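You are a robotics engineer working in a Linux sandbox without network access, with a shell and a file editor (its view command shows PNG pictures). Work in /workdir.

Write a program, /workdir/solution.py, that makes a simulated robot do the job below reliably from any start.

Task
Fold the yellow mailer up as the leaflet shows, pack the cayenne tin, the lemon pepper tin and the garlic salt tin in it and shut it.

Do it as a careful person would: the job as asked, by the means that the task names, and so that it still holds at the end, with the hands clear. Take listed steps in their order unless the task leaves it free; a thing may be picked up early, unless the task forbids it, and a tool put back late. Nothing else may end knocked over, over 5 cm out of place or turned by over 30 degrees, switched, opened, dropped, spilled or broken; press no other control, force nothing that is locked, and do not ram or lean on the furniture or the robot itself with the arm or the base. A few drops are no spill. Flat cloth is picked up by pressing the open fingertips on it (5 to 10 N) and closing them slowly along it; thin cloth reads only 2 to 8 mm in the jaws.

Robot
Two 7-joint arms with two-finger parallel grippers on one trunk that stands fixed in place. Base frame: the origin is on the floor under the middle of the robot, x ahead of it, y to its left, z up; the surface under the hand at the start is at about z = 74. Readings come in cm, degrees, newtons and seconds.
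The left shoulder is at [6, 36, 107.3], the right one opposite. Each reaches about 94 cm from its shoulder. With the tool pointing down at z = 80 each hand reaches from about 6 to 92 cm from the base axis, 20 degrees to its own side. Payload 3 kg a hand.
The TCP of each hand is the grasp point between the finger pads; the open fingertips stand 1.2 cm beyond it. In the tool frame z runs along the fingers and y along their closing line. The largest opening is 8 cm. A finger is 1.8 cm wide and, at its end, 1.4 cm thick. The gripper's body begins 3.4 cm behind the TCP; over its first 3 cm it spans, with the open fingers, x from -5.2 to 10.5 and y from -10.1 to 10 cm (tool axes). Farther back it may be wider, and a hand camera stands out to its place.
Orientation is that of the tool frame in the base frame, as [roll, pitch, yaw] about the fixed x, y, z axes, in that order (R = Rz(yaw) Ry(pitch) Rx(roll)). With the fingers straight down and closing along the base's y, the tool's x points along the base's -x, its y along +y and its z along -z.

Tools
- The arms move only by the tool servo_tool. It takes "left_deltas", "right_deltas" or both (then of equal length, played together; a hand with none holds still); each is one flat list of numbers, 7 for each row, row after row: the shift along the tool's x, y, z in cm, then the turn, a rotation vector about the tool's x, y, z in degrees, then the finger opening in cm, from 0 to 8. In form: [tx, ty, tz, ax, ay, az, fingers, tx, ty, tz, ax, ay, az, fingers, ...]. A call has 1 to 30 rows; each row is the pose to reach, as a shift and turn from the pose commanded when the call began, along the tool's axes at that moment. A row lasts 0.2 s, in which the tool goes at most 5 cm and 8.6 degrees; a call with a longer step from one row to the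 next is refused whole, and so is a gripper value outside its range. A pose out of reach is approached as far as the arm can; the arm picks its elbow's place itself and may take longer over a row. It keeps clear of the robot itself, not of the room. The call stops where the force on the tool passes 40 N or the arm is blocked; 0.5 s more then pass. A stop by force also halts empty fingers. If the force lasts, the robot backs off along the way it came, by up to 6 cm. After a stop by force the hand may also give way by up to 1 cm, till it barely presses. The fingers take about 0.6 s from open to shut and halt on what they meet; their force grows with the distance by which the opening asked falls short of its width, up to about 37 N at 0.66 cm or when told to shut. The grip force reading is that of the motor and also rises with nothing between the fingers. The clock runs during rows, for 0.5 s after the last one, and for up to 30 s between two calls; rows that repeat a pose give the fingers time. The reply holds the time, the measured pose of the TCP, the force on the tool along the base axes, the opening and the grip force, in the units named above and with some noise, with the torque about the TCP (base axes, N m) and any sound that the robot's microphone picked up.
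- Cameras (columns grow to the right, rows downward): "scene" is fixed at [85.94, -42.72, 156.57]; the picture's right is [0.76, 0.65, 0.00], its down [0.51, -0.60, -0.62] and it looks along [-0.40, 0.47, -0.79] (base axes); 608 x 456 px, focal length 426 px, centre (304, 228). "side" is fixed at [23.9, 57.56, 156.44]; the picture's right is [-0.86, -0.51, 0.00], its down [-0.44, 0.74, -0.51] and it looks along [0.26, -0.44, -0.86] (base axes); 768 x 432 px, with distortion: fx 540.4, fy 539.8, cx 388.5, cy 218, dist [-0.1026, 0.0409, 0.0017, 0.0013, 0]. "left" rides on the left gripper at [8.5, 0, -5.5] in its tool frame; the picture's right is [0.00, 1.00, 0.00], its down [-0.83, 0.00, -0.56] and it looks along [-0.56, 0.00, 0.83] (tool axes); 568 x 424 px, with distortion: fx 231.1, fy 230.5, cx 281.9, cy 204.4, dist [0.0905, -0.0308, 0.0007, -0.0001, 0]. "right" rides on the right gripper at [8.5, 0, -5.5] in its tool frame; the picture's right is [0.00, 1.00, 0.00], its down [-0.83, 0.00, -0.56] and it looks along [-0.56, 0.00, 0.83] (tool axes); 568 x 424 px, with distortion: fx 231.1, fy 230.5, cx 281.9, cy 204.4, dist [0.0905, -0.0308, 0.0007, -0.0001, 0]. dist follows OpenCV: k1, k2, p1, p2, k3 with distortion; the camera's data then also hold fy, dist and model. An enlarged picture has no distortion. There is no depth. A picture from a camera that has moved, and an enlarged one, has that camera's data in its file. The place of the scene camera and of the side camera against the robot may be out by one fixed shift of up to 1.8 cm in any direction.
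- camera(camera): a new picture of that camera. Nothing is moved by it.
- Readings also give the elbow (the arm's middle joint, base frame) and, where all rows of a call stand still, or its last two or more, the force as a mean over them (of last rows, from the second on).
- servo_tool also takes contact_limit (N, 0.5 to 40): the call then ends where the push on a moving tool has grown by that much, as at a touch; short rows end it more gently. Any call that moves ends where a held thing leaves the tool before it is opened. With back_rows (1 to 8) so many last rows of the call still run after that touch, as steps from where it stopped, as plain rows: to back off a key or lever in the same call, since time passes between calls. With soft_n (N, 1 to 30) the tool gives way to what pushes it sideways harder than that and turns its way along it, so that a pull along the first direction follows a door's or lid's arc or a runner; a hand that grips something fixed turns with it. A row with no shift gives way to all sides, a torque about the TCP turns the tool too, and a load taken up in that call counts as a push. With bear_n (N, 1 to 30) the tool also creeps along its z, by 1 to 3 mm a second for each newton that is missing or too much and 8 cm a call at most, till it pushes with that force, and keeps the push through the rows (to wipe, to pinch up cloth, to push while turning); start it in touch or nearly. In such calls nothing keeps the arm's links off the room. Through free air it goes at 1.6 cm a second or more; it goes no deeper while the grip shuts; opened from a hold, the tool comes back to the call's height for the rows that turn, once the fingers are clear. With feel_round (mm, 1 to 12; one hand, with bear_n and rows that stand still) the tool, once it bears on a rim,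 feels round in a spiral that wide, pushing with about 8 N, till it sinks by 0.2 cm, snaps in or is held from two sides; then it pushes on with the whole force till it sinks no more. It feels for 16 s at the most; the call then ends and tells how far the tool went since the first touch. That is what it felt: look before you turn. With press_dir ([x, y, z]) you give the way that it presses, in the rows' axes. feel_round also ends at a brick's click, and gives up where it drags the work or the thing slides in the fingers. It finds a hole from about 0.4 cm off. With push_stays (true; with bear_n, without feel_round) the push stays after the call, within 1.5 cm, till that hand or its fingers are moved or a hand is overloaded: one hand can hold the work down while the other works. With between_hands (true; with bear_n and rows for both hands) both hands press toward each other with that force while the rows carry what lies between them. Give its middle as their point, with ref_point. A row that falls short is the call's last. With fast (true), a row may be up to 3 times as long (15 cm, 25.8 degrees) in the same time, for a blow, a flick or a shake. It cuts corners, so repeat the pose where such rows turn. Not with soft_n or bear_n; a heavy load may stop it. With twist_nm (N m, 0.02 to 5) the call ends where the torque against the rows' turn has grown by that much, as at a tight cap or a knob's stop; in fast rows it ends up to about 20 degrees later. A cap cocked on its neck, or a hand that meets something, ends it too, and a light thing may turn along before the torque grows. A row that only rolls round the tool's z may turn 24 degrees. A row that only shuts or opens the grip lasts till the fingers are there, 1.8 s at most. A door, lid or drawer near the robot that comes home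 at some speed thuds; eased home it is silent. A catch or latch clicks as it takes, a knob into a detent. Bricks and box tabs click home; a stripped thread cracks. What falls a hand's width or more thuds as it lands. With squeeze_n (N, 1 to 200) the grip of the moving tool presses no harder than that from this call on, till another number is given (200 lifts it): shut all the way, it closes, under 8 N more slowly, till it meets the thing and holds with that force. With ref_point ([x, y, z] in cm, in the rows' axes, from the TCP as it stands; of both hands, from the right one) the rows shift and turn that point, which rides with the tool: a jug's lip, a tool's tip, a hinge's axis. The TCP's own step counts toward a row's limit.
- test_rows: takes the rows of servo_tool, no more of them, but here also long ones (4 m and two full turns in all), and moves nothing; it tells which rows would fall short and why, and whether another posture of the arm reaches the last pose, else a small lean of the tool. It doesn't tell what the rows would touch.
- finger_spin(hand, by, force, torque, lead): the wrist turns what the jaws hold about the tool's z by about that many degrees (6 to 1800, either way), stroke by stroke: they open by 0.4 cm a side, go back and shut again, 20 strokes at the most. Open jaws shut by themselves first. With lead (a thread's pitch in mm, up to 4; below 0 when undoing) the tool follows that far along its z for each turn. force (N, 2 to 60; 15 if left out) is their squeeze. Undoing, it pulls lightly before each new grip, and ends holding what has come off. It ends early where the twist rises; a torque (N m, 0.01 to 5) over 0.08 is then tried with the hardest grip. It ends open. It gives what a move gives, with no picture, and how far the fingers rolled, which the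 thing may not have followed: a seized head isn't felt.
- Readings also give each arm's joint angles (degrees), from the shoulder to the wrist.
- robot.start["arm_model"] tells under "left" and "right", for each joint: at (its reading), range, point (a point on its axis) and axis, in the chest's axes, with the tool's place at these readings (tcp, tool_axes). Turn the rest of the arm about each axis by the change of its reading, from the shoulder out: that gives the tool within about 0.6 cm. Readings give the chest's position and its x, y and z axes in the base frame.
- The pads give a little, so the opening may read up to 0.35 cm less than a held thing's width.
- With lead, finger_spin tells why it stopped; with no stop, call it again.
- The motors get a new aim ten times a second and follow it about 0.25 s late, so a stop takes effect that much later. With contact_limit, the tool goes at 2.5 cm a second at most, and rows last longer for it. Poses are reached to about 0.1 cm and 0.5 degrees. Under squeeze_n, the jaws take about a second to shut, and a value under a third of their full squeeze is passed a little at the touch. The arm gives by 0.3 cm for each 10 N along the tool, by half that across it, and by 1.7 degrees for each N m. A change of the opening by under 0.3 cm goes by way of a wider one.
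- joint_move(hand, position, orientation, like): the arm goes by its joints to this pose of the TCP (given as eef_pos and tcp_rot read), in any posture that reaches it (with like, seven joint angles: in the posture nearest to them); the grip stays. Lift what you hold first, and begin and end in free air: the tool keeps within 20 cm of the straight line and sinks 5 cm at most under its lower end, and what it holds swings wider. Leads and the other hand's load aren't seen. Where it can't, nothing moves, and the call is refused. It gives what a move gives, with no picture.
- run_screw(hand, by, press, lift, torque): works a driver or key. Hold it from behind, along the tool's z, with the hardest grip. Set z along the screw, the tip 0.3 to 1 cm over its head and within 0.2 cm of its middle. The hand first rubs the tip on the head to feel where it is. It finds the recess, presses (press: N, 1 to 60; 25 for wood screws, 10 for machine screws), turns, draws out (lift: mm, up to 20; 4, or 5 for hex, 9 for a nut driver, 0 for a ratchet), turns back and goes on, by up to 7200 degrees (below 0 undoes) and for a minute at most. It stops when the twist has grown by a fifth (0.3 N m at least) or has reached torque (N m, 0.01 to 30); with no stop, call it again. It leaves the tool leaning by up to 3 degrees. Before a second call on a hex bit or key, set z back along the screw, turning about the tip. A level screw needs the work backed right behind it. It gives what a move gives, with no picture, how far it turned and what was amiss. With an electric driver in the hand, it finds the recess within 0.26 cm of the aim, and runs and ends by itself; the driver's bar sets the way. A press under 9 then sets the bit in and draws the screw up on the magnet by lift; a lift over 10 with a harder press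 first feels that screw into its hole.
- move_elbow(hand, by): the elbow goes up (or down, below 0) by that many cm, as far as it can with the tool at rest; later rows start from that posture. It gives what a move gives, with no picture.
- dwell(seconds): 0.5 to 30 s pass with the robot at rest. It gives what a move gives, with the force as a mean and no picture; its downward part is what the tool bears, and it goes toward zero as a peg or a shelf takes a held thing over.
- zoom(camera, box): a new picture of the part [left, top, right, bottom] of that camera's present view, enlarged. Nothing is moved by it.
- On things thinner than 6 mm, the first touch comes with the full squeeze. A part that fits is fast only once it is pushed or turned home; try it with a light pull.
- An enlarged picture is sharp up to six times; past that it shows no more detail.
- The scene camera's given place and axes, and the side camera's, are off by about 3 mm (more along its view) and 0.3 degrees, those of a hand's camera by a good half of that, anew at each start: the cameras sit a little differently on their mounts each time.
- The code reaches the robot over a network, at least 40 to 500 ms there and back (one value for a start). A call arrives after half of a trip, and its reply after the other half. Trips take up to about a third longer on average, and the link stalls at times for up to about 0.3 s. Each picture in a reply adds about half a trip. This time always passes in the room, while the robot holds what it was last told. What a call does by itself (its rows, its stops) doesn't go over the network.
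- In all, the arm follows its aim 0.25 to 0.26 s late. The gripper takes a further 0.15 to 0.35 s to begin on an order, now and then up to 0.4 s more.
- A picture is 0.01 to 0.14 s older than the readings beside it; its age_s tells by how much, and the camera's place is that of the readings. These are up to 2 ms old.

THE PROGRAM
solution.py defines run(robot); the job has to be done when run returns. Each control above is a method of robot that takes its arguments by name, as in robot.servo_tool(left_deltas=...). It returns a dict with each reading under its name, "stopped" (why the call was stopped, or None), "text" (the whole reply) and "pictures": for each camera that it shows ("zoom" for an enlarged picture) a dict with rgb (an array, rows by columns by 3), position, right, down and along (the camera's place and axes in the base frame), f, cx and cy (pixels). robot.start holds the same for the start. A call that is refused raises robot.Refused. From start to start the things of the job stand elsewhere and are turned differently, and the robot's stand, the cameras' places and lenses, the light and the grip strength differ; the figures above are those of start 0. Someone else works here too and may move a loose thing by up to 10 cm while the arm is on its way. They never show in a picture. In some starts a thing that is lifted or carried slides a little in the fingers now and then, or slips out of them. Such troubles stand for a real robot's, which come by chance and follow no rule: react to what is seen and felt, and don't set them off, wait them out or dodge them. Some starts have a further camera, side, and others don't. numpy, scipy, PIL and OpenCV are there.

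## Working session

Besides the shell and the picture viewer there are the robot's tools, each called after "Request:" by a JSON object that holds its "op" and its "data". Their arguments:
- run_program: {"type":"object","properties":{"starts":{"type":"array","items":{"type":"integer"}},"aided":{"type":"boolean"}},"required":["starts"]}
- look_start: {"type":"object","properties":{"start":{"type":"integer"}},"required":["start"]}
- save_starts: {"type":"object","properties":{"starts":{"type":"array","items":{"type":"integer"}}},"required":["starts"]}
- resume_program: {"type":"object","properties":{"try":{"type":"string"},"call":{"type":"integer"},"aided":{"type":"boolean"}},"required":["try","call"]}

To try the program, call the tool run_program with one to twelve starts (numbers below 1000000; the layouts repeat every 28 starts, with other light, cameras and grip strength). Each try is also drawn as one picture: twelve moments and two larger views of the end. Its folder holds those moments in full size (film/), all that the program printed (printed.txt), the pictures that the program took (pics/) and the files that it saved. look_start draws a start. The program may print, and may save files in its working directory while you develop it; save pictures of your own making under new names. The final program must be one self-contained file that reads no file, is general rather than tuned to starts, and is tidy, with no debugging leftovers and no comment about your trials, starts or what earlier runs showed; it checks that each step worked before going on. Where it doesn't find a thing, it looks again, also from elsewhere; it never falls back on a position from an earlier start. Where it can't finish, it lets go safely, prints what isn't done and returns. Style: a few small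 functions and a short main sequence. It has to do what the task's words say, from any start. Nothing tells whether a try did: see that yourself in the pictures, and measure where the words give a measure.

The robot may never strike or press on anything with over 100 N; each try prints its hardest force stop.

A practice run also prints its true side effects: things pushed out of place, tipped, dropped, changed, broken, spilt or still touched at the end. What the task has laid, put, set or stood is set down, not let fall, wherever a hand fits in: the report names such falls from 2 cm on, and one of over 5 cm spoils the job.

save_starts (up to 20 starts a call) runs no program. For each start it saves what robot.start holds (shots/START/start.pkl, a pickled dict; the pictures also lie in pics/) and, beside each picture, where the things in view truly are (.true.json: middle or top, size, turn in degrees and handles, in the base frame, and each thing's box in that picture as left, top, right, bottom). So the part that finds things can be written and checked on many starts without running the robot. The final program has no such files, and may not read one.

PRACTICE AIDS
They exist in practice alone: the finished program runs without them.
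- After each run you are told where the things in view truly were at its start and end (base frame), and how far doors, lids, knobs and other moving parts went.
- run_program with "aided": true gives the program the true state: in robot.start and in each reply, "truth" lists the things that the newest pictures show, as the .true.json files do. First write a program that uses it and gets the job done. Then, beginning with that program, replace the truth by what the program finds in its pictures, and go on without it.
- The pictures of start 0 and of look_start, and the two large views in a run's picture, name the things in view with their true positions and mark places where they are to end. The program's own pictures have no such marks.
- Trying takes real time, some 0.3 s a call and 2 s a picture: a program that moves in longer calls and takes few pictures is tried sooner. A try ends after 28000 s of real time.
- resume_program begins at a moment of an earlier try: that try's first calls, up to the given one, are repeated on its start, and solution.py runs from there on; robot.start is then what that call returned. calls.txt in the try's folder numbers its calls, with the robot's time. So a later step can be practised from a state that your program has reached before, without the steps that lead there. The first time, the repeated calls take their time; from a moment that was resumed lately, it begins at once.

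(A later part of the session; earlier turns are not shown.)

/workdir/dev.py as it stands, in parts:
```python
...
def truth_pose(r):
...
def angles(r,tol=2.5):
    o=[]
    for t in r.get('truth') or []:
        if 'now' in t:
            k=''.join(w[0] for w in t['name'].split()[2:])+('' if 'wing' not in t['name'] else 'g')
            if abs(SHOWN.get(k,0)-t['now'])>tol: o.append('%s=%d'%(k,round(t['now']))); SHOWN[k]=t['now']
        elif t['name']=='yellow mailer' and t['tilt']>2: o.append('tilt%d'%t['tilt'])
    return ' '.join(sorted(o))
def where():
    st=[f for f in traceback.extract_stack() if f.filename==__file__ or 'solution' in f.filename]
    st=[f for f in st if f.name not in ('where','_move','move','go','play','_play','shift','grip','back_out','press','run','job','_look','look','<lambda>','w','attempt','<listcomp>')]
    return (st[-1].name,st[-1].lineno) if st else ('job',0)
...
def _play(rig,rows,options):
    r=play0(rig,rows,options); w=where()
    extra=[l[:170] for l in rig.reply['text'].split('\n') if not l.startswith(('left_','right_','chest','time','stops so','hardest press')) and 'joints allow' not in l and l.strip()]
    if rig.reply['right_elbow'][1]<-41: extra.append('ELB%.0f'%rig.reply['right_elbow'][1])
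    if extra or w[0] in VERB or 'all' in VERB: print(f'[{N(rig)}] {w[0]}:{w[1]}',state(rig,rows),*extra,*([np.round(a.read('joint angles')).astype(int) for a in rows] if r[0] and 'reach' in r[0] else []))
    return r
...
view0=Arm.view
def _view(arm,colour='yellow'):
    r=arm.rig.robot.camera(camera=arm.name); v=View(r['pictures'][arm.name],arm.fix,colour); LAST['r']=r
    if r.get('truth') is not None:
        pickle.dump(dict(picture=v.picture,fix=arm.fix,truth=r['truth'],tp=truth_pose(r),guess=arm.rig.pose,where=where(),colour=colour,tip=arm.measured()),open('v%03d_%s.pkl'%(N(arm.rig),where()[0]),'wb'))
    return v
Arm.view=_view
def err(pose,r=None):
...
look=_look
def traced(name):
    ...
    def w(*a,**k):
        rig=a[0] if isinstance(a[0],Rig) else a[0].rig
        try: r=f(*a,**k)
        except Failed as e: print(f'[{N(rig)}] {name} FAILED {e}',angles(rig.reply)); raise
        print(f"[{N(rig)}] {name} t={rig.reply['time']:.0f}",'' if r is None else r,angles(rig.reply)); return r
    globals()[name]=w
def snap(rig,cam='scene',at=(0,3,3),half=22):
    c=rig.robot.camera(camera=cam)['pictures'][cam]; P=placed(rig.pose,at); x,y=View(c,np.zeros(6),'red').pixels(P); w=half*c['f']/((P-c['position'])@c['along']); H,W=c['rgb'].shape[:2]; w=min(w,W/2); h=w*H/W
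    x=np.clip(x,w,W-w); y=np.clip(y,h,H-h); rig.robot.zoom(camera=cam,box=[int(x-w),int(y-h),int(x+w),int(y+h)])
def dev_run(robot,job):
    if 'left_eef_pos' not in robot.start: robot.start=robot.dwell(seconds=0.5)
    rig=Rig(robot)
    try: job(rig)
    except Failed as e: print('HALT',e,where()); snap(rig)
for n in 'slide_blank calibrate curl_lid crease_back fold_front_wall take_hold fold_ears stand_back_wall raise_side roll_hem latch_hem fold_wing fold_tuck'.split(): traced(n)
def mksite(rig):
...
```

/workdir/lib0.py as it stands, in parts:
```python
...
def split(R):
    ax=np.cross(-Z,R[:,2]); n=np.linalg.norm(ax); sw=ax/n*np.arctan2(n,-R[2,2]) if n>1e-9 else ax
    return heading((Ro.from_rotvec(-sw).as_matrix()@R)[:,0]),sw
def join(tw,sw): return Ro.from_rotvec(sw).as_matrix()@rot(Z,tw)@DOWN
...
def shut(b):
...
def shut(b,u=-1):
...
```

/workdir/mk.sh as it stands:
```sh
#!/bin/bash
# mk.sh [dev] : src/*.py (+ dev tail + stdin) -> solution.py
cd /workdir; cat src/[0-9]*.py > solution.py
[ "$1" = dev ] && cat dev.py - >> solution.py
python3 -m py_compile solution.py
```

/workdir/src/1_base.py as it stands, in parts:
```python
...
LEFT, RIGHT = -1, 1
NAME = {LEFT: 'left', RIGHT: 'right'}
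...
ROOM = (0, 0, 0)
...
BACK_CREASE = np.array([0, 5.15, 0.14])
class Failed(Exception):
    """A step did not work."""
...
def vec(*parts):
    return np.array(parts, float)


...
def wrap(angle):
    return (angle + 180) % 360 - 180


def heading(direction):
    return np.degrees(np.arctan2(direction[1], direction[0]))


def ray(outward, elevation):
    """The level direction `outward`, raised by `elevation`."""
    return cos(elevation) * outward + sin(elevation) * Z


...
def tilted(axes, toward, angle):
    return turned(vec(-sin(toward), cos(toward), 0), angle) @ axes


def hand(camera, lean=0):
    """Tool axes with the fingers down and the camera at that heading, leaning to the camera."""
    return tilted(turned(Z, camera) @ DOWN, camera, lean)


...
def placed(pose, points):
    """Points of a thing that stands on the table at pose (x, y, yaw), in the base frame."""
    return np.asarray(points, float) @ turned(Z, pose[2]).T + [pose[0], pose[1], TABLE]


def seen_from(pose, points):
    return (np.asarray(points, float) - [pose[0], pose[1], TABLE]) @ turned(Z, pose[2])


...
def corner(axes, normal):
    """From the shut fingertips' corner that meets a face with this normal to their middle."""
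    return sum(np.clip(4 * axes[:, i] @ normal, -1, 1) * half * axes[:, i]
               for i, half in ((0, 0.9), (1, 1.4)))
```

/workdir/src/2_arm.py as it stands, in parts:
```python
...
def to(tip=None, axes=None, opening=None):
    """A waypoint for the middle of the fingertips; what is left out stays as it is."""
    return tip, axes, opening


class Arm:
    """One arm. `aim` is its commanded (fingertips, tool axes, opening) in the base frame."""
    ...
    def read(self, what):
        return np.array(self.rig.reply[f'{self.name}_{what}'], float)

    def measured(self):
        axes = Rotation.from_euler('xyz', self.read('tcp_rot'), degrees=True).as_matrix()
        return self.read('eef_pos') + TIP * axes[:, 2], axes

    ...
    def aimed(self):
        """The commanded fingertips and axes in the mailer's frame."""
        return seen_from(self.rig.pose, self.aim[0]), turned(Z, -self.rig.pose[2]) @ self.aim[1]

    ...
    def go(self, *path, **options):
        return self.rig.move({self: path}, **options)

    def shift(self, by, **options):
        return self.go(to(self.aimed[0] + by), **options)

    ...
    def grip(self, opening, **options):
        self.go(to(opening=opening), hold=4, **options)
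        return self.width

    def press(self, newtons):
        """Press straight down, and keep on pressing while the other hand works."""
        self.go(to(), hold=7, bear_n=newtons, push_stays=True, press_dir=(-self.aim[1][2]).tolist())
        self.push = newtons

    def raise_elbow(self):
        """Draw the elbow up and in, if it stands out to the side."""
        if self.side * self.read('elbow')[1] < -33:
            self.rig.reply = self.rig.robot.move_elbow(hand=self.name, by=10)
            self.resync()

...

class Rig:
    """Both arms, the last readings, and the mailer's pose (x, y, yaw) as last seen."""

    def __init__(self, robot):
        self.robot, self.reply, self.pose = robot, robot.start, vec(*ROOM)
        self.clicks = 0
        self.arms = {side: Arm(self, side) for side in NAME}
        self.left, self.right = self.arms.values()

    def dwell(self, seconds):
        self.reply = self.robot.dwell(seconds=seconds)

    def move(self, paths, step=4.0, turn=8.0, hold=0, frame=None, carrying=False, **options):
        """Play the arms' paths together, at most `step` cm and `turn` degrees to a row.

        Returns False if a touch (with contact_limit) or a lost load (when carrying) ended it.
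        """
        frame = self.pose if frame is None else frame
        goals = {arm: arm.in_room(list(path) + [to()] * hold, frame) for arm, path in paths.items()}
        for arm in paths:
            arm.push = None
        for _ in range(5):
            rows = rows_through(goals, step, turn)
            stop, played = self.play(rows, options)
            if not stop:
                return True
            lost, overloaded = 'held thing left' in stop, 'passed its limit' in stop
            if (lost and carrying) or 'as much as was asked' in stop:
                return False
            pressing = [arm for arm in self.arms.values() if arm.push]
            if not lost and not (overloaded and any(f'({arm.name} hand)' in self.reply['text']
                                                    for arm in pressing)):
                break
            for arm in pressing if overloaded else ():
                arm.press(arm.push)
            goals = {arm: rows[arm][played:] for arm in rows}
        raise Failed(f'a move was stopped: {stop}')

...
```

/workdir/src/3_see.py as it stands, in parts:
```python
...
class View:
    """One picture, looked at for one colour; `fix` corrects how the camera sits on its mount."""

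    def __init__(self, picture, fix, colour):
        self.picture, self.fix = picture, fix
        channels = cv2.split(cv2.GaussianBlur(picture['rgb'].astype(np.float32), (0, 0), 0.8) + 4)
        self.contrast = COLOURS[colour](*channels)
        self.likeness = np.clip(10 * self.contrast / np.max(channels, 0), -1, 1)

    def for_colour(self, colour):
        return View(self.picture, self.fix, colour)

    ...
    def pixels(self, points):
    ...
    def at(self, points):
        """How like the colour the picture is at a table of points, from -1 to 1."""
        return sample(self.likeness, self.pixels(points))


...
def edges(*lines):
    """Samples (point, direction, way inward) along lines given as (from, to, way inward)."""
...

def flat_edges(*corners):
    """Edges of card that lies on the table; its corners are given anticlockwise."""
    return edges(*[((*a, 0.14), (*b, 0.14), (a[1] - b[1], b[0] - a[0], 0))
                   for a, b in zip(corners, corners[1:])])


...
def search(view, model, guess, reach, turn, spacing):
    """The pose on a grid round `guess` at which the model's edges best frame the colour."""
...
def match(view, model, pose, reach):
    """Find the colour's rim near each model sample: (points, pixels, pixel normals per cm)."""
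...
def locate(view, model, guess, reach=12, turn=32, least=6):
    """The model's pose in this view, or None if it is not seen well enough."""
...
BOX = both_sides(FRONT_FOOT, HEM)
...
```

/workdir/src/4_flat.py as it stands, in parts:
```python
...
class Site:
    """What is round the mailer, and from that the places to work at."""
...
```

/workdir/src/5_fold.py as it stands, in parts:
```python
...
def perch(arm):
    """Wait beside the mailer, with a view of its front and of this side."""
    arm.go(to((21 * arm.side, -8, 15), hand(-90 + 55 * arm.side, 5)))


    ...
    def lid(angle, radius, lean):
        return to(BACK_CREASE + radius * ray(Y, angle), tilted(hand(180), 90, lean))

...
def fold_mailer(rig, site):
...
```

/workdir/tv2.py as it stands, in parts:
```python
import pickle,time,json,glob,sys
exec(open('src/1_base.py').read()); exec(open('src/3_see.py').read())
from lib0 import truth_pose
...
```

```bash
cd /workdir && head -24 runs/083*/printed.txt | cut -c1-200; ls runs/083*/ | tr '\n' ' '; cat > sv.py <<'E'
import glob,sys,pickle
for f in sorted(glob.glob('src/[0-9]*.py')): exec(open(f).read())
np.set_printoptions(precision=2,suppress=True,linewidth=170)
def draw(d,model,pose=None,sc=1.4,colour='yellow'):
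    V=View(d['picture'],d['fix'],colour); im=cv2.resize(d['picture']['rgb'][:,:,::-1],None,fx=sc,fy=sc,interpolation=cv2.INTER_CUBIC); pose=d['tp'] if pose is None else pose
    for p in V.pixels(placed(pose,model[:,0])): cv2.circle(im,tuple(((p+0.5)*sc).astype(int).tolist()),1,(0,0,255),-1)
    for p in match(V,model,pose,0.4)[1]: cv2.circle(im,tuple(((p+0.5)*sc).astype(int).tolist()),1,(255,0,0),-1)
    return im
def grid(ims,cols=2,out='pics/a.jpg'):
    ims=list(ims)+[ims[0]*0]*(-len(ims)%cols); cv2.imwrite(out,np.vstack([np.hstack(ims[i:i+cols]) for i in range(0,len(ims),cols)]))
def load(p): return pickle.load(open(glob.glob(p)[0],'rb'))
if __name__=='__main__':
    r=sys.argv[1]; grid([draw(load(f'runs/{r}*/v{a.split(":")[0]}*.pkl'),globals()[a.split(':')[1]]) for a in sys.argv[2:]])
E
python3 sv.py 083 052:BACK_UP 064:BOTH_UP 108:ONE_HEM 152:BOX
```

```text
site edge 34.0 far 77.6 side 22.0 A [ 50.  22. -18.] B [ 50.  22. -90.] err [ 0.1   0.14 -0.16]
[4] slide_blank:542 L[-16.83   7.26   1.51] R[16.83 -7.15  1.45] M[ 47.9  16.  -78.9] 
[5] slide_blank:543 L[-16.74   7.26   0.09] R[16.64 -7.21  0.1 ] 
[7] slide_blank:544 L[-19.7   -7.42   0.09] R[ 8.5  13.58  0.14] M[ 49.8  22.  -18.7] 
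[8] slide_blank:545 L[-19.57  -7.38  10.11] R[ 8.41 13.54 10.11] 
[8] slide_blank t=26  
[ 49.97  22.04 -18.98] [ 0.18  0.07 -0.15]
[19] calibrate t=44 True 
[21] pin_blank lookl moved 0.14 err [-0.07  0.16 -0.42] 
[24] pin_blank lookl moved 0.10 err [-0.02  0.15 -0.19] 
[39] curl_lid t=74  l=8
[41] crease_back:705 L[ 0.08 11.1   4.17] bw=50 l=22
[42] crease_back:709 L[0.09 2.02 3.22] d[0.09 0.77 0.55] F[-2.3 14.2 11.9] bw=137 l=-45 lbe=-3 rbe=-3
[43] crease_back:714 L[0.05 1.86 3.07] d[0.05 0.69 0.59] F[-3.  12.2 13.6] l=-50 lbe=-8 rbe=-8
[44] crease_back:714 L[0.07 1.76 2.92] d[0.07 0.65 0.62] F[-2.5 11.3 14.2] bw=141 l=-54 lbe=-13 rbe=-13
[45] crease_back:714 L[0.09 1.67 2.85] d[0.09 0.63 0.74] F[-6.3 11.7 16.8] 
[46] crease_back:714 L[0.09 1.61 2.77] d[0.09 0.64 0.85] F[-4.8 11.9 19.6] l=-57 lbe=-19 rbe=-19
[48] crease_back:717 L[-0.07 23.91 23.96] bw=81 l=-29 lbe=-8 rbe=-8
[48] crease_back t=104 True 
[50] fold_front_wall lookr moved 0.42 err [-0.05 -0.07 -0.11] 
[52] fold_front_wall lookr moved 0.03 err [-0.05 -0.06 -0.18] 
[55] pinch:604 R[ 9.52 -9.83 14.97] M[ 50.3  23.4 -19. ] bw=73 tilt42 ELB-42
[60] fold_front_wall t=139  bw=70 fw=90
[ 0.05 -0.    0.11  0.16 -0.04  0.18] [-0.03  0.1   0.04  0.    0.01 -0.09]
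calls.txt film film.png pics printed.txt solution.py v002__view.pkl v003__view.pkl v010__view.pkl v012__view.pkl v013__view.pkl v015__view.pkl v016__view.pkl v018__view.pkl v019__view.pkl v021__view.pkl v024__view.pkl v050__view.pkl v052__view.pkl v064__view.pkl v108__view.pkl v152__view.pkl 
```

View /workdir/pics/a.jpg

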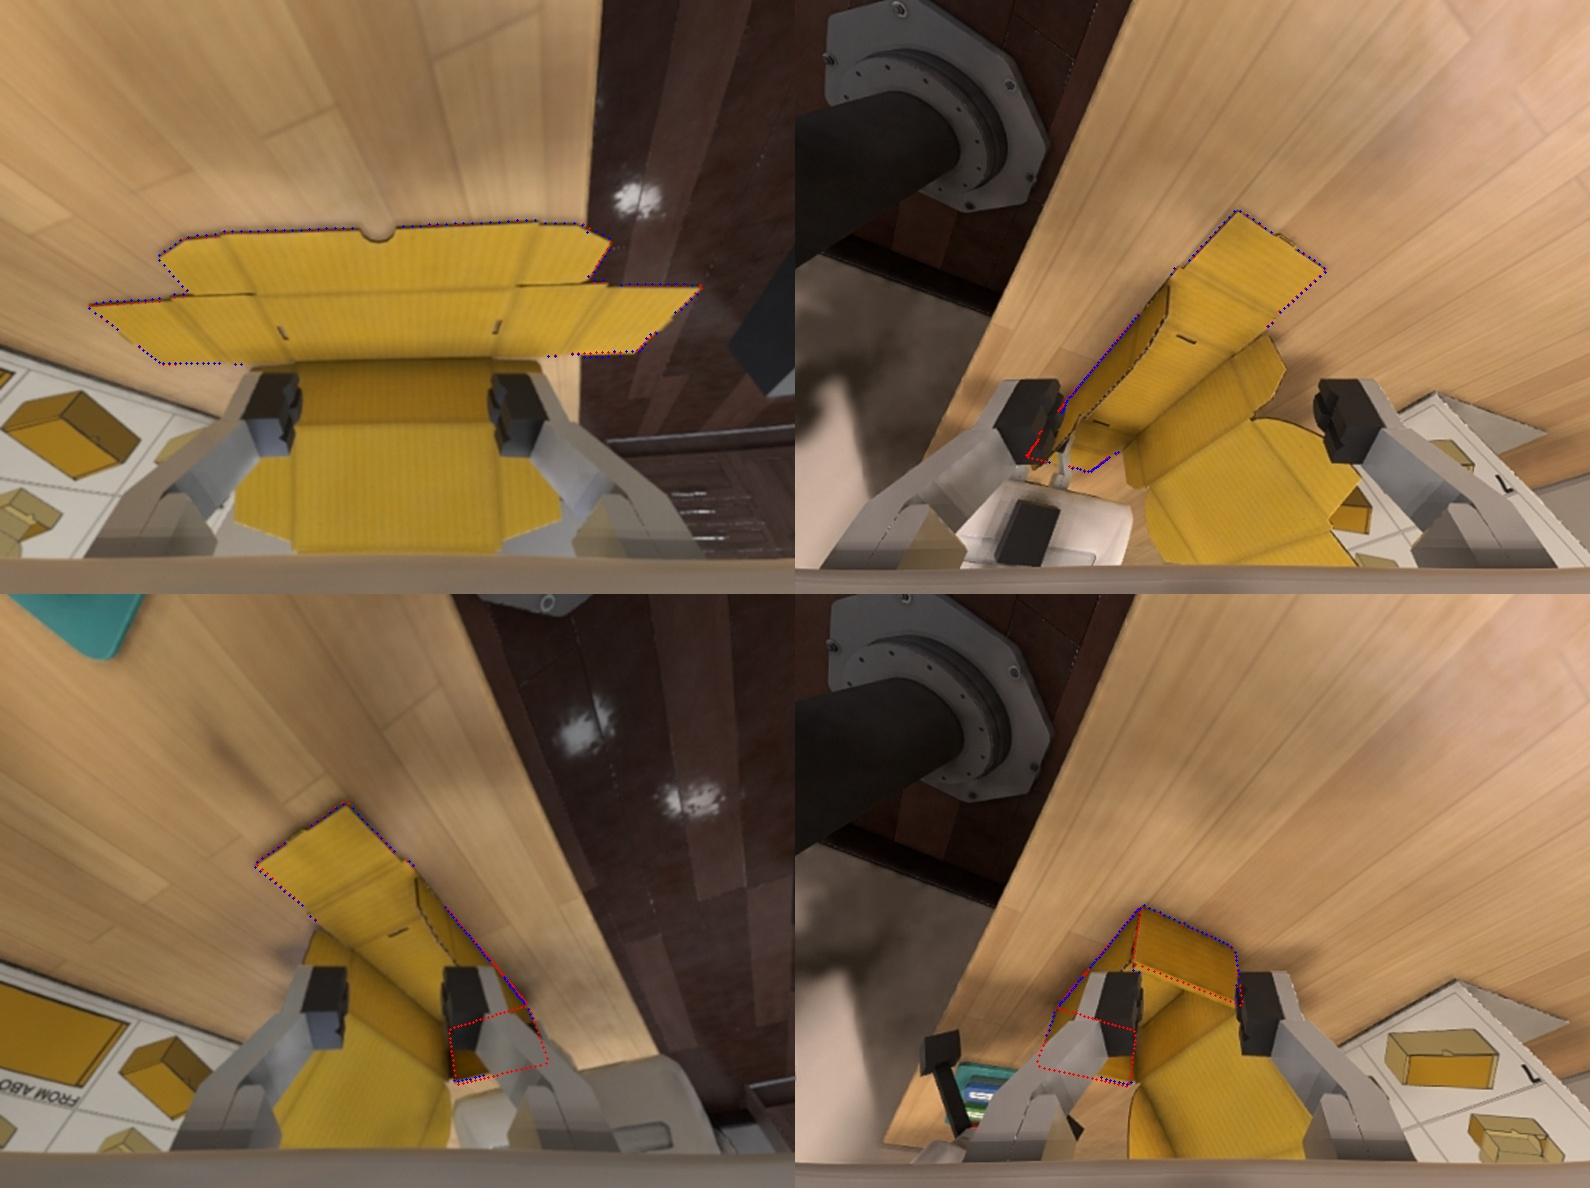

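```bash
cd /workdir && grep -h -E 'leant|ELB' runs/0[0-7]*/printed.txt runs/08[01]*/printed.txt | cut -c1-190 | head -12; grep -h -E '^   q' runs/07[3-9]*/printed.txt | head -12; cat runs/077*/solution.py | tail -12; cat runs/077*/printed.txt | cut -c1-150 | head -40
```

```text
[18]  R[ -0.29 -34.23  12.27] q[-57  17  65 154 -54   3  53] the right forearm leant on something, up to 356 N hardest press of base, trunk or arm so far: 343 N stopped in row 4 (right hand)
[26] in R[  7.54 -13.22  10.46] q[-32  72  63 119 -51  12 -99] the right forearm leant on something, up to 34 N stopped in row 17 (right hand): the arm was blocked; the commanded pose is now
[4]  R[26.75 -2.43  6.08] q[-30  49  52 134 -51   9 -31] the right forearm leant on something, up to 20 N stopped in row 9 (right hand): the arm was blocked (forearm on something outside); t
[40] away R[ -1.89 -20.36  17.91] q[-54  27  83 146 -19  18 -42] ELB-44 the right forearm leant on something, up to 82 N stopped in row 9 (right hand): the arm was blocked; the commanded pos
[11] th42 L[-1.4   0.43 12.48] d[0.1  0.59 0.54] F[0.1 4.7 7.1] the right forearm leant on something, up to 21 N M=44.5,23.0,-65.5 bw=91 l=13 rbe=89 rlwg=27
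[12] square L[-1.43  1.18 11.36] d[0.02 0.18 0.13] the left forearm leant on something, up to 42 N hardest press of base, trunk or arm so far: 37 N M=43.1,23.1,-58.3 l=1 rbe=90 rlwg=41
   q  right [  2  59  41  97 -35  22 -31] [ 37 -30 118]
   q  left [  13    6  -19  125    5   39 -100] [ 17  36 138]
   q  right [ -6  50  47 106 -32  24 -32] [ 34 -33 123]
   q  right [ 19  38  21 107  17  22 -65] [ 29 -25 127]
   q  right [ 19  38  21 107  17  22 -65] [ 29 -25 128]
   q  right [ 38  20   8 113  -3  47 -38] [ 20 -24 134]
   q  right [ 30   7   6 132   0  41 -48] [ 16 -29 137]
   q  right [ 23  -5   0 147   0  37 -62] [ 11 -34 140]
   q  right [ 23  -5   0 147   0  38 -61] [ 11 -34 140]
   q  right [ 68  18 -15 120   7  42  48] [ 15 -21 135]
    for a in ((125,46,3.8,-12,0),(112,48,3.8,0,0),(100,50,3.8,10,0),(85,53,3.8,20,0),(70,58,3.8,25,0),(58,66,3.8,25,1),(48,78,3.6,25,2),(40,90,3.4,25,3.4),(34,100,2.8,25,3.6)):
        G(P(*a),step=0.8,tag=str(a[:2]))
    b.snap('scene',(0,0,6),16); b.snap('left',(0,-3,7),10)
    for a in ((28,101,2.6,25,3.4),(22,100,2.3,22,3.3),(17,97,2.0,18,3.3)):
        G(P(*a),step=0.4,tag=str(a[:2]))
    b.snap('scene',(0,0,6),16); b.snap('left',(0,-3,7),10)
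def job(b,robot):
    b.frame(49,22.7,-90); b.cmd['right'][2]=7; b.cmd['left'][2]=4; b.verbose=False
    b.go(right=(b.pose('right')[0]+8*Z,None,7))
    t=thing(b,'lemon pepper tin'); print(t); pack(b,t,0)
    b.frame(*truth_pose(b.last)); b.verbose=True
    holddown(b); shut(b)
{'name': 'lemon pepper tin', 'centre': [55.3, -21.4, 75.6], 'size': [7.8, 4.9, 1.6], 'yaw': -109.0, 'tilt': 0, 'foot_top_z': [74.8, 76.4]}
[3] grip R[43.88  6.26  1.48] g4.83 
[6] down R[0.05 0.34 2.08] g4.83 
[7] open R[0.04 0.36 2.08] 
lemon pepper tin [0.  0.1 1.1] -180.0 0
[10] rim R[10.35 -0.26  6.56] M=49.0,22.1,-90.1 bw=84 fw=86 l=-35 lwt=88 rbe=89 rfe=89 riw=92 rlwg=96 row=90 rwt=87 tf=45
[11] bear R[10.28 -0.23  5.9 ] F[ 0.6 -3.8 18. ] M=49.0,22.1,-89.8 liw=91 rbe=90 rfe=90
[12] behind L[-1.09 15.04 16.99] M=49.1,22.1,-89.9 fw=84 llwg=94
[13] (125, 46) L[-0.96 12.25 17.59] l=-28
[14] (112, 48) L[-0.91  9.35 18.74] F[1.6 0.  0.9] l=-16 tf=49
[15] (100, 50) L[-1.    6.49 19.1 ] F[-0.   1.2  2.6] M=49.1,22.1,-89.7 bw=89 l=-13 tf=55
[16] (85, 53) L[-0.96  3.05 18.56] F[ 0.1 -0.1  1.5] bw=90 l=-9 rlwg=97 tf=75
[17] (70, 58) L[-0.88 -0.04 16.86] l=-22 tf=45
[18] (58, 66) L[-1.09 -1.66 14.8 ] 
[19] (48, 78) L[-0.95 -2.64 12.41] M=49.1,22.1,-89.9
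[20] (40, 90) L[-1.03 -2.55 10.61] M=49.1,22.1,-89.7
[21] (34, 100) L[-1.01 -2.09  9.67] d[-0.    0.03 -0.15] 
   [23] pic scene  
   [25] pic left  fw=83
[26] (28, 101) L[-1.05 -2.41  8.9 ] M=49.1,22.2,-89.7 lfe=89
[27] (22, 100) L[-1.08 -2.55  8.06] 
[28] (17, 97) L[-0.98 -2.7   7.42] F[ 0.7  1.2 -0.1] liw=92 rlwg=96
   [29] pic scene  
   [31] pic left  
```

```bash
cd /workdir && python3 - <<'E'
def sub(f,*pairs):
    s=open('src/'+f).read()
    for a,b in zip(pairs[::2],pairs[1::2]):
        assert s.count(a)==1,(f,a,s.count(a)); s=s.replace(a,b)
    open('src/'+f,'w').write(s)
open('ed.py','w').write('''def sub(f,*pairs):
    f=f if f.endswith('dev.py') else 'src/'+f; s=open(f).read()
    for a,b in zip(pairs[::2],pairs[1::2]):
        assert s.count(a)==1,(f,a,s.count(a)); s=s.replace(a,b)
    open(f,'w').write(s)
def cut(f,start,end,new):
    f='src/'+f; s=open(f).read(); a=s.index(start); b=s.index(end,a) if end else len(s); open(f,'w').write(s[:a]+new+s[b:])
''')
from ed import *
cut('2_arm.py','    def raise_elbow','class Rig','''    def mind_elbow(self):
        """Draw the elbow up and in if it has swung out to the side, where a wall may be."""
        if self.side * self.read('elbow')[1] < -29 and self.side * self.read('joint angles')[2] > 24:
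            self.rig.reply = self.rig.robot.move_elbow(hand=self.name, by=10)

    def view(self, colour='yellow'):
        """A new picture from this hand, with its own fingers blanked out."""
        tip, axes = self.measured()
        finger = np.array([(x, self.width / 2 + y, z) for x in (-1.2, 1.1)
                           for y, z in ((-0.1, 0.1), (1.6, 0.1), (0, -5.5), (3.5, -5.5))])
        picture = self.rig.robot.camera(camera=self.name)['pictures'][self.name]
        return View(picture, self.fix, colour, [tip + finger * [1, side, 1] @ axes.T for side in NAME])


''')
sub('2_arm.py','''        for arm in paths:
            arm.push = None
''','''        for arm in paths:
            arm.push = None
            if arm.side == RIGHT and 'bear_n' not in options:
                arm.mind_elbow()
''')
sub('3_see.py','''    def __init__(self, picture, fix, colour):
        self.picture, self.fix = picture, fix
''','''    def __init__(self, picture, fix, colour, hidden=()):
        self.picture, self.fix, self.hidden = picture, fix, hidden
''','''np.max(channels, 0), -1, 1)
''','''np.max(channels, 0), -1, 1)
        for corners in hidden:
            cv2.fillConvexPoly(self.likeness, cv2.convexHull(self.pixels(corners).astype(np.int32)), 0)
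''','View(self.picture, self.fix, colour)','View(self.picture, self.fix, colour, self.hidden)',
'''def flat_edges(*corners):
    """Edges of card that lies on the table; its corners are given anticlockwise."""
    return edges(*[((*a, 0.14), (*b, 0.14),''','''def flat_edges(*corners, height=0.14):
    """Level edges through corners that are given anticlockwise."""
    return edges(*[((*a, height), (*b, height),''')
sub('5_fold.py','arm.go(to((21 * arm.side, -8, 15), hand(-90 + 55 * arm.side, 5)))','arm.go(to((15 * arm.side, -8, 17), hand(-90 + 55 * arm.side), 8))')
E
cat > src/6_pack.py <<'E'
# ---------------------------------------------------------------- packing

def tin_edges(height):
    return flat_edges((3.9, 2.45), (-3.9, 2.45), (-3.9, -2.45), (3.9, -2.45), (3.9, 2.45), height=height)


def grid(xs, ys, height):
    x, y = np.meshgrid(np.arange(*xs, 0.5), np.arange(*ys, 0.5))
    return np.stack([x, y, 0 * x + height], -1)


def spot_tin(rig, site, colour):
    """The rough pose of the tin of this colour, seen from high up."""
    points = grid((site.edge + 1, 88), (-50, site.side + 20), 2)
    for place in ((44, -20, 28), (42, 2, 30), (58, -20, 28)):
        rig.right.go(to(place, hand(180), 7), frame=ROOM)
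        view = rig.right.view(colour)
        share = cv2.blur(np.maximum(view.at(placed(ROOM, points)), 0), (13, 13))
        if share.max() > 0.2:
            x, y, _ = points.reshape(-1, 3)[share.argmax()]
            return search(view, tin_edges(2), vec(x, y, 0), 2.5, 90, 0.5)
    raise Failed(f'the {colour} tin is not to be seen')


def facing_robot(tin):
    """The same tin pose, with its x axis pointing where the right hand's camera has room."""
    return vec(*tin[:2], wrap(2 * (tin[2] + 150)) / 2 - 150)


def pick_tin(rig, tin, colour):
    """Look at the tin from right above, take it by its long sides, and lift it a little."""
    arm = rig.right
    for _ in range(3):
        tin = facing_robot(tin)
        arm.go(to((-5.7, 0, 12), hand(0, -20), 7), frame=tin)
        view = arm.view(colour)
        on_board = view.for_colour('teal').at(placed(tin, grid((-5, 5.1), (-4, 4.1), 0.8))).max(0).mean() > 0.3
        floor = 0.8 * on_board
        seen = locate(view, tin_edges(floor + 1.6), tin, reach=8, turn=90, least=2.5)
        if seen is None:
            return False
        moved, tin = np.hypot(*(seen - tin)[:2]), facing_robot(seen)
        if moved < 1.5:
            break
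    arm.go(to((0, 0, 4.5), hand(0)), frame=tin)
    if arm.go(to((0, 0, floor + 0.7)), frame=tin, step=0.5, contact_limit=5) and 4.4 < arm.grip(0) < 5.2:
        return arm.go(to((0, 0, 4.6)), frame=tin, carrying=True) and arm.width > 4.4
    arm.grip(7)
    return False


def watch_box(rig):
    """Look at the open box from its left, out of the right hand's way."""
    rig.left.go(to((-24, -7, 19), hand(-150, 10), 8))
    return look(rig.left, BOX)


def stow_tin(rig, slot, colour):
    """Carry the held tin low to the box, lift it over the wall and set it down in its slot."""
    arm = rig.right
    if not arm.go(to((19, 0.4, 4.6), hand(-90)), carrying=True):
        return False
    watch_box(rig)
    arm.view(colour)
    axes, tip = tilted(hand(-90), 90 + 90 * slot, 19 * abs(slot)), vec(4.9 * slot, 0.4, 1.95)
    above = to((4.2 * slot, 0.4, 9.5), axes)
    if not arm.go(to((19, 0.4, 4.6)), to((17, 0.4, 9.5)), above, to(tip + [-0.3 * slot, 0, 4]), carrying=True):
        return False
    arm.go(to(tip + [-0.3 * slot, 0, 2]), to(tip), step=0.5, contact_limit=6)
    arm.grip(5.4)
    arm.go(to(arm.aimed[0] + [-0.6 * slot, 0, 1.5]), above, step=1.5)
    return True


def in_box(rig, colour):
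    """Look down into the box: does the tin of this colour lie in it?"""
    rig.right.go(to((2, 1, 14), hand(-90, -8), 7))
    inside = rig.right.view(colour).at(placed(rig.pose, grid((-8.5, 8.6), (-4.5, 4.6), 1.9)))
    return (inside > 0.3).sum() * 0.25 > 8


def pack_tin(rig, site, name, colour, slot):
    arm = rig.right
    for _ in range(8):
        tin = spot_tin(rig, site, colour)
        watch_box(rig)
        dropped_in = np.all(np.abs(seen_from(rig.pose, placed(tin, (0, 0, 0)))[:2]) < [9, 5])
        if (dropped_in or pick_tin(rig, tin, colour) and stow_tin(rig, slot, colour)) and in_box(rig, colour):
            return
        arm.grip(7)
        arm.go(to((*arm.tip[:2], max(arm.tip[2], 14))))
    raise Failed(f'the {name} tin could not be packed')


# ---------------------------------------------------------------- shutting

def lid_point(angle, along):
    """A point on the lid's outside, with the lid `angle` up from shut."""
    return BACK_CREASE + 5.91 * ray(Y, 89) + along * ray(-Y, angle) + 0.14 * ray(-Y, angle + 90)


def hold_down(rig):
    """Bear on the right wall's outer rim with both fingers, out of the lid's way."""
    arm, axes = rig.right, hand(0, 34)
    rim = vec(9.96, -0.3, 6.2) + 0.1 * axes[:, 0]
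    for _ in range(4):
        watch_box(rig)
        arm.go(to((16, -0.3, 16), axes, 6.5), to(rim + 2 * Z))
        if watch_box(rig) < 0.6:
            arm.go(to(rim + 0.4 * Z))
            arm.press(29)
            if watch_box(rig) < 0.8:
                return
        arm.go(to((16, -0.3, 16)))
    raise Failed('the box could not be held down')


def swing_lid(arm):
    """Push the lid forward from behind, then turn the hand so that it can open along the lid."""
    def behind(angle, axes, along, u=-3, gap=0):
        normal = ray(-Y, angle + 90)
        return to(lid_point(angle, along) + gap * normal + corner(axes, normal) + u * X, axes, 0)

    axes = hand(-90, -14)
    start = behind(128, axes, 9.6, gap=1.5)[0] + Y
    arm.go(to((-20, 0, 27)), to((-8, 8, 27), axes, 0), to(start + 10 * Z), to(start))
    arm.go(*[behind(angle, axes, 9) for angle in (120, 105, 90, 70, 55, 42)], step=0.8)
    arm.go(*[behind(42, tilted(hand(camera), 90, lean), along, u) for camera, lean, along, u in (
        (-90, 30, 8.2, -3), (-90, 42, 7.4, -3), (-135, 42, 7, -2), (-180, 42, 7, 1.5))], step=0.8, turn=7)


def tuck_in(arm):
    """With one finger on the lid, bend the tuck flap under with the other and press the lid home."""
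    def on_top(angle, along, lean, opening):
        across = ray(Y, lean)
        back = opening / 2 + 0.7 - 0.7 * np.clip((angle + lean) / 10, -1, 1)
        return to(lid_point(angle, along) - back * across + 1.5 * X, tilted(hand(180), -90, lean), opening)

    def astride(angle, bend, down, along):
        flap = (lid_point(angle, 9.96) - 0.14 * ray(-Y, angle + 90) + down * ray(-Y, angle - bend)
                + 0.14 * ray(-Y, angle - bend + 90))
        span = lid_point(angle, along) - flap
        return on_top(angle, along, heading(span[1:]), np.linalg.norm(span))

    arm.go(*[on_top(42, 6.5, -44, opening) for opening in (1.5, 3, 4.5, 6, 6.6)], step=0.5)
    for place in ((42, 45, 3.8, 6.5), (42, 60, 3.7, 6.4), (42, 75, 3.6, 6.2), (41, 90, 3.4, 5.9),
                  (40, 102, 3.3, 5.6), (37, 110, 3.2, 5.2), (31, 110, 3.1, 4.6), (26, 108, 2.7, 4.5),
                  (21, 104, 2.1, 4.5), (16, 99, 1.6, 4.5)):
        arm.go(astride(*place), step=0.3, turn=4)
    for angle, along in ((14, 4.7), (6, 5), (0, 5), (-4, 5)):
        arm.go(on_top(angle, along, 0, 6.9), step=0.3)
    arm.shift(4 * Z, step=0.5)


def is_shut(rig):
    rig.left.go(to((-12, 0, 20)))
    rig.right.shift(vec(3, 0, 5), step=1)
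    rig.right.go(to((24, -4, 20), hand(-60)))
    rig.dwell(3)
    watch_box(rig)
    return True


def shut_lid(rig):
    for _ in range(3):
        hold_down(rig)
        swing_lid(rig.left)
        tuck_in(rig.left)
        if is_shut(rig):
            return
    raise Failed('the lid would not stay shut')


E
cat > src/7_main.py <<'E'
# ---------------------------------------------------------------- the job

TINS = (('cayenne', 'red', RIGHT), ('lemon pepper', 'green', LEFT), ('garlic salt', 'blue', 0))


def stand_clear(rig):
    """Open both hands and lift them straight up."""
    for arm in rig.arms.values():
        try:
            arm.grip(min(arm.width + 2.5, 8), squeeze_n=200)
            arm.go(to((*arm.tip[:2], max(arm.tip[2], 25))), step=2)
        except (Failed, rig.robot.Refused) as error:
            print(f'The {arm.name} hand could not be drawn back: {error}.')


def run(robot):
    rig = Rig(robot)
    undone = ['fold the mailer'] + [f'pack the {name} tin' for name, _, _ in TINS] + ['shut the lid']
    try:
        site = Site(rig)
        fold_mailer(rig, site)
        undone.pop(0)
        for tin in TINS:
            pack_tin(rig, site, *tin)
            undone.pop(0)
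        shut_lid(rig)
        print('The mailer is folded, packed and shut.')
    except (Failed, robot.Refused) as error:
        print(f'Stopped: {error}. Not done: {", ".join(undone)}.')
        stand_clear(rig)
E
python3 - <<'E'
from ed import *
sub('dev.py',"""def _view(arm,colour='yellow'):
    r=arm.rig.robot.camera(camera=arm.name); v=View(r['pictures'][arm.name],arm.fix,colour); LAST['r']=r
""","""def _view(arm,colour='yellow'):
    rb=arm.rig.robot
    class Spy:
        def camera(s,**k): LAST['r']=rb.camera(**k); return LAST['r']
    arm.rig.robot=Spy(); v=view0(arm,colour); arm.rig.robot=rb; r=LAST['r']
""","where=where(),colour=colour","where=where(),hidden=v.hidden,colour=colour","'where','_move'","'where','_view','_move'",
"    if rig.reply['right_elbow'][1]<-41:","    LAST['elb']=min(LAST.get('elb',(0,)),(rig.reply['right_elbow'][1],w[0]))\n    if rig.reply['right_elbow'][1]<-39:",
"fold_wing fold_tuck'","fold_wing fold_tuck spot_tin pick_tin stow_tin in_box hold_down swing_lid tuck_in is_shut'",
"    except Failed as e: print('HALT',e,where()); snap(rig)","    except Failed as e: print('HALT',e); snap(rig)\n    print('elbow',LAST.get('elb'),'raised',LAST.get('ne'))",
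"angles(rig.reply)); return r","angles(rig.reply),tins(rig) if 'tin' in name else ''); return r")
open('dev.py','a').write('''
def tins(rig):
    o=[]; tp=truth_pose(rig.reply); tp=rig.pose if tp is None else tp
    for t in rig.reply.get('truth') or []:
        if t['name'].endswith(' tin') and np.abs(vec(*t['centre'])-LAST.get(t['name'],0)).max()>0.25:
            LAST[t['name']]=vec(*t['centre']); o.append('%s%s/%d/%d'%(t['name'][0],seen_from(tp,t['centre']).round(1),wrap(t['yaw']-tp[2]),t['tilt']))
    return ' '.join(o)
me0=Arm.mind_elbow
def _me(a):
    r=a.rig.reply; me0(a); LAST['ne']=LAST.get('ne',0)+(r is not a.rig.reply)
Arm.mind_elbow=_me
def resumed(rig,call,fixL=None,fixR=None,edge=34,far=78,side=22):
    CALL0[0]=call; t=truth_pose(rig.robot.start)
    if t is None: t=truth_pose(rig.robot.camera(camera='scene'))
    rig.pose=t
    if fixL is not None: rig.left.fix=vec(*fixL); rig.right.fix=vec(*fixR)
    s=Site.__new__(Site); s.edge,s.far,s.side=edge,far,side; return s
''')
sub('dev.py',"    if 'left_eef_pos' not in robot.start: robot.start=robot.dwell(seconds=0.5)\n    rig=Rig(robot)","    if 'left_eef_pos' not in robot.start: robot.start=dict(robot.dwell(seconds=0.5),truth=robot.start.get('truth'))\n    rig=Rig(robot)")
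E
./mk.sh dev <<'E'
def job(rig):
    site=resumed(rig,170,[0.05,0,0.11,0.16,-0.04,0.18],[-0.03,0.1,0.04,0,0.01,-0.09])
    rig.left.go(to((-20,0,24)))
    for t in TINS: pack_tin(rig,site,*t)
    VERB.update(['tuck_in','swing_lid'])
    shut_lid(rig); snap(rig)
def run(robot): dev_run(robot,job)
E
tail -4 runs/083*/calls.txt
```

```text
169 429.9 s servo_tool
170 431.5 s servo_tool
171 431.7 s camera
172 432.1 s zoom
```

Request:
{"op": "resume_program", "data": {"try": "083_start8", "call": 170, "aided": true}}

```text
start 8: the program ran to its end; ended at 405 s after 6 calls; force stops 8, the hardest at 40 N; side effects: none; picture: runs/084_start8/film.png
truly, at the start (base frame, cm): yellow mailer middle [47.9, 16.0, 74.2], turned -79.0 degrees; cayenne tin middle [47.6, -27.7, 75.6], turned 11.0 degrees; yellow mailer inside top [48.3, 16.1, 74.3], turned -79.0 degrees; lemon pepper tin middle [46.5, -19.2, 75.7], turned 6.0 degrees; garlic salt tin middle [45.3, -10.8, 75.7], turned 12.0 degrees; yellow mailer left lid wing middle [61.6, 29.7, 74.2], turned to 0.0 degrees (shut 90.0, open 0.0); yellow mailer lid middle [63.7, 19.1, 74.2], turned to -0.0 degrees (shut 90.0, open 0.0); yellow mailer tuck flap middle [71.1, 20.5, 74.2], turned to 0.0 degrees (shut 90.0, open 0.0); yellow mailer back wall middle [55.9, 17.6, 74.2], turned to -0.0 degrees (shut 90.0, open 0.0); yellow mailer left back ear middle [53.5, 29.1, 74.2], turned to 0.0 degrees (shut 90.0, open 0.0); yellow mailer right lid wing middle [65.8, 8.4, 74.2], turned to 0.0 degrees (shut 90.0, open 0.0); yellow mailer left outer wall middle [45.5, 28.6, 74.2], turned to -0.0 degrees (shut 90.0, open 0.0); yellow mailer leaflet middle [89.5, 22.3, 87.3], turned -81.0 degrees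; yellow mailer right back ear middle [58.0, 6.0, 74.2], turned to -0.0 degrees (shut 90.0, open 0.0); yellow mailer left wall top middle [44.8, 31.8, 74.2], turned to -0.0 degrees (shut 90.0, open 0.0); yellow mailer left inner wall middle [44.2, 34.9, 74.2], turned to -0.0 degrees (shut 90.0, open 0.0)
truly, at the end (base frame, cm): yellow mailer middle [50.7, 23.8, 74.2], turned -15.0 degrees; cayenne tin middle [47.6, -27.6, 75.6], turned 11.0 degrees; yellow mailer inside top [50.8, 24.2, 74.3], turned -15.0 degrees; lemon pepper tin middle [46.5, -19.2, 75.6], turned 6.0 degrees; garlic salt tin middle [45.3, -10.8, 75.6], turned 12.0 degrees; yellow mailer left inner wall middle [32.1, 28.9, 74.1], turned to -0.1 degrees (shut 90.0, open 0.0); yellow mailer left wall top middle [35.2, 28.0, 74.2], turned to 0.0 degrees (shut 90.0, open 0.0); yellow mailer left outer wall middle [38.3, 27.1, 74.2], turned to -0.0 degrees (shut 90.0, open 0.0); yellow mailer left front ear middle [37.3, 19.2, 74.2], turned to 1.0 degrees (shut 90.0, open 0.0); yellow mailer left back ear middle [41.5, 34.5, 74.2], turned to 0.1 degrees (shut 90.0, open 0.0); small teal board middle [46.5, -19.2, 74.4], turned 8.0 degrees; yellow mailer left lid wing middle [44.5, 42.1, 74.2], turned to 0.5 degrees (shut 90.0, open 0.0); yellow mailer front wall middle [48.6, 16.0, 74.2], turned to -0.1 degrees (shut 90.0, open 0.0); yellow mailer back wall middle [52.8, 31.6, 74.2], turned to 0.0 degrees (shut 90.0, open 0.0); yellow mailer lid middle [54.9, 39.3, 74.2], turned to 0.0 degrees (shut 90.0, open 0.0); yellow mailer tuck flap middle [56.9, 46.6, 74.2], turned to 0.1 degrees (shut 90.0, open 0.0)
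truly, parts that move: yellow mailer left lid wing turns from 90 (shut) to 0 (open) degrees: 0 at the start, 0 to 0.7 on the way, 0.5 at the end; yellow mailer lid turns from 90 (shut) to 0 (open) degrees: -0 at the start, -0 to 0.2 on the way, 0 at the end; yellow mailer tuck flap turns from 90 (shut) to 0 (open) degrees: 0 at the start, 0 to 0.1 on the way, 0.1 at the end; yellow mailer back wall turns from 90 (shut) to 0 (open) degrees: -0 at the start, -0.1 to 0.1 on the way, 0 at the end; yellow mailer left back ear turns from 90 (shut) to 0 (open) degrees: 0 at the start, 0 to 0.8 on the way, 0.1 at the end; yellow mailer right lid wing turns from 90 (shut) to 0 (open) degrees: 0 at the start, 0 to 0.5 on the way, 0.4 at the end; yellow mailer left outer wall turns from 90 (shut) to 0 (open) degrees: -0 at the start, -0 to 0.2 on the way, -0 at the end; yellow mailer right back ear turns from 90 (shut) to 0 (open) degrees: -0 at the start, -0 to 0.3 on the way, 0.3 at the end
[172] spot_tin:962 R[  4.98 -43.86  27.96] M[ 50.7  23.8 -15.3]  ELB-42
[173] spot_tin t=402 [ 47.5 -27.5  10. ]  c[ 10.6 -50.4   1.6]/26/0 l[  7.3 -42.5   1.6]/21/0 g[  3.9 -34.8   1.6]/27/0
[174] watch_box:1000 L[-19.84  -0.18  24.04]  left hand out of reach, approached as far as the arm can: row 1 (row 1: joint 2, 4 at its end (1 is at the shoulder); short by 0.5 cm and 4.0 degrees) ELB-42 [ 142   99 -120  174   67   93 -118]
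HALT a move was stopped: out of reach
elbow (-42.29, 'spot_tin') raised 0
```

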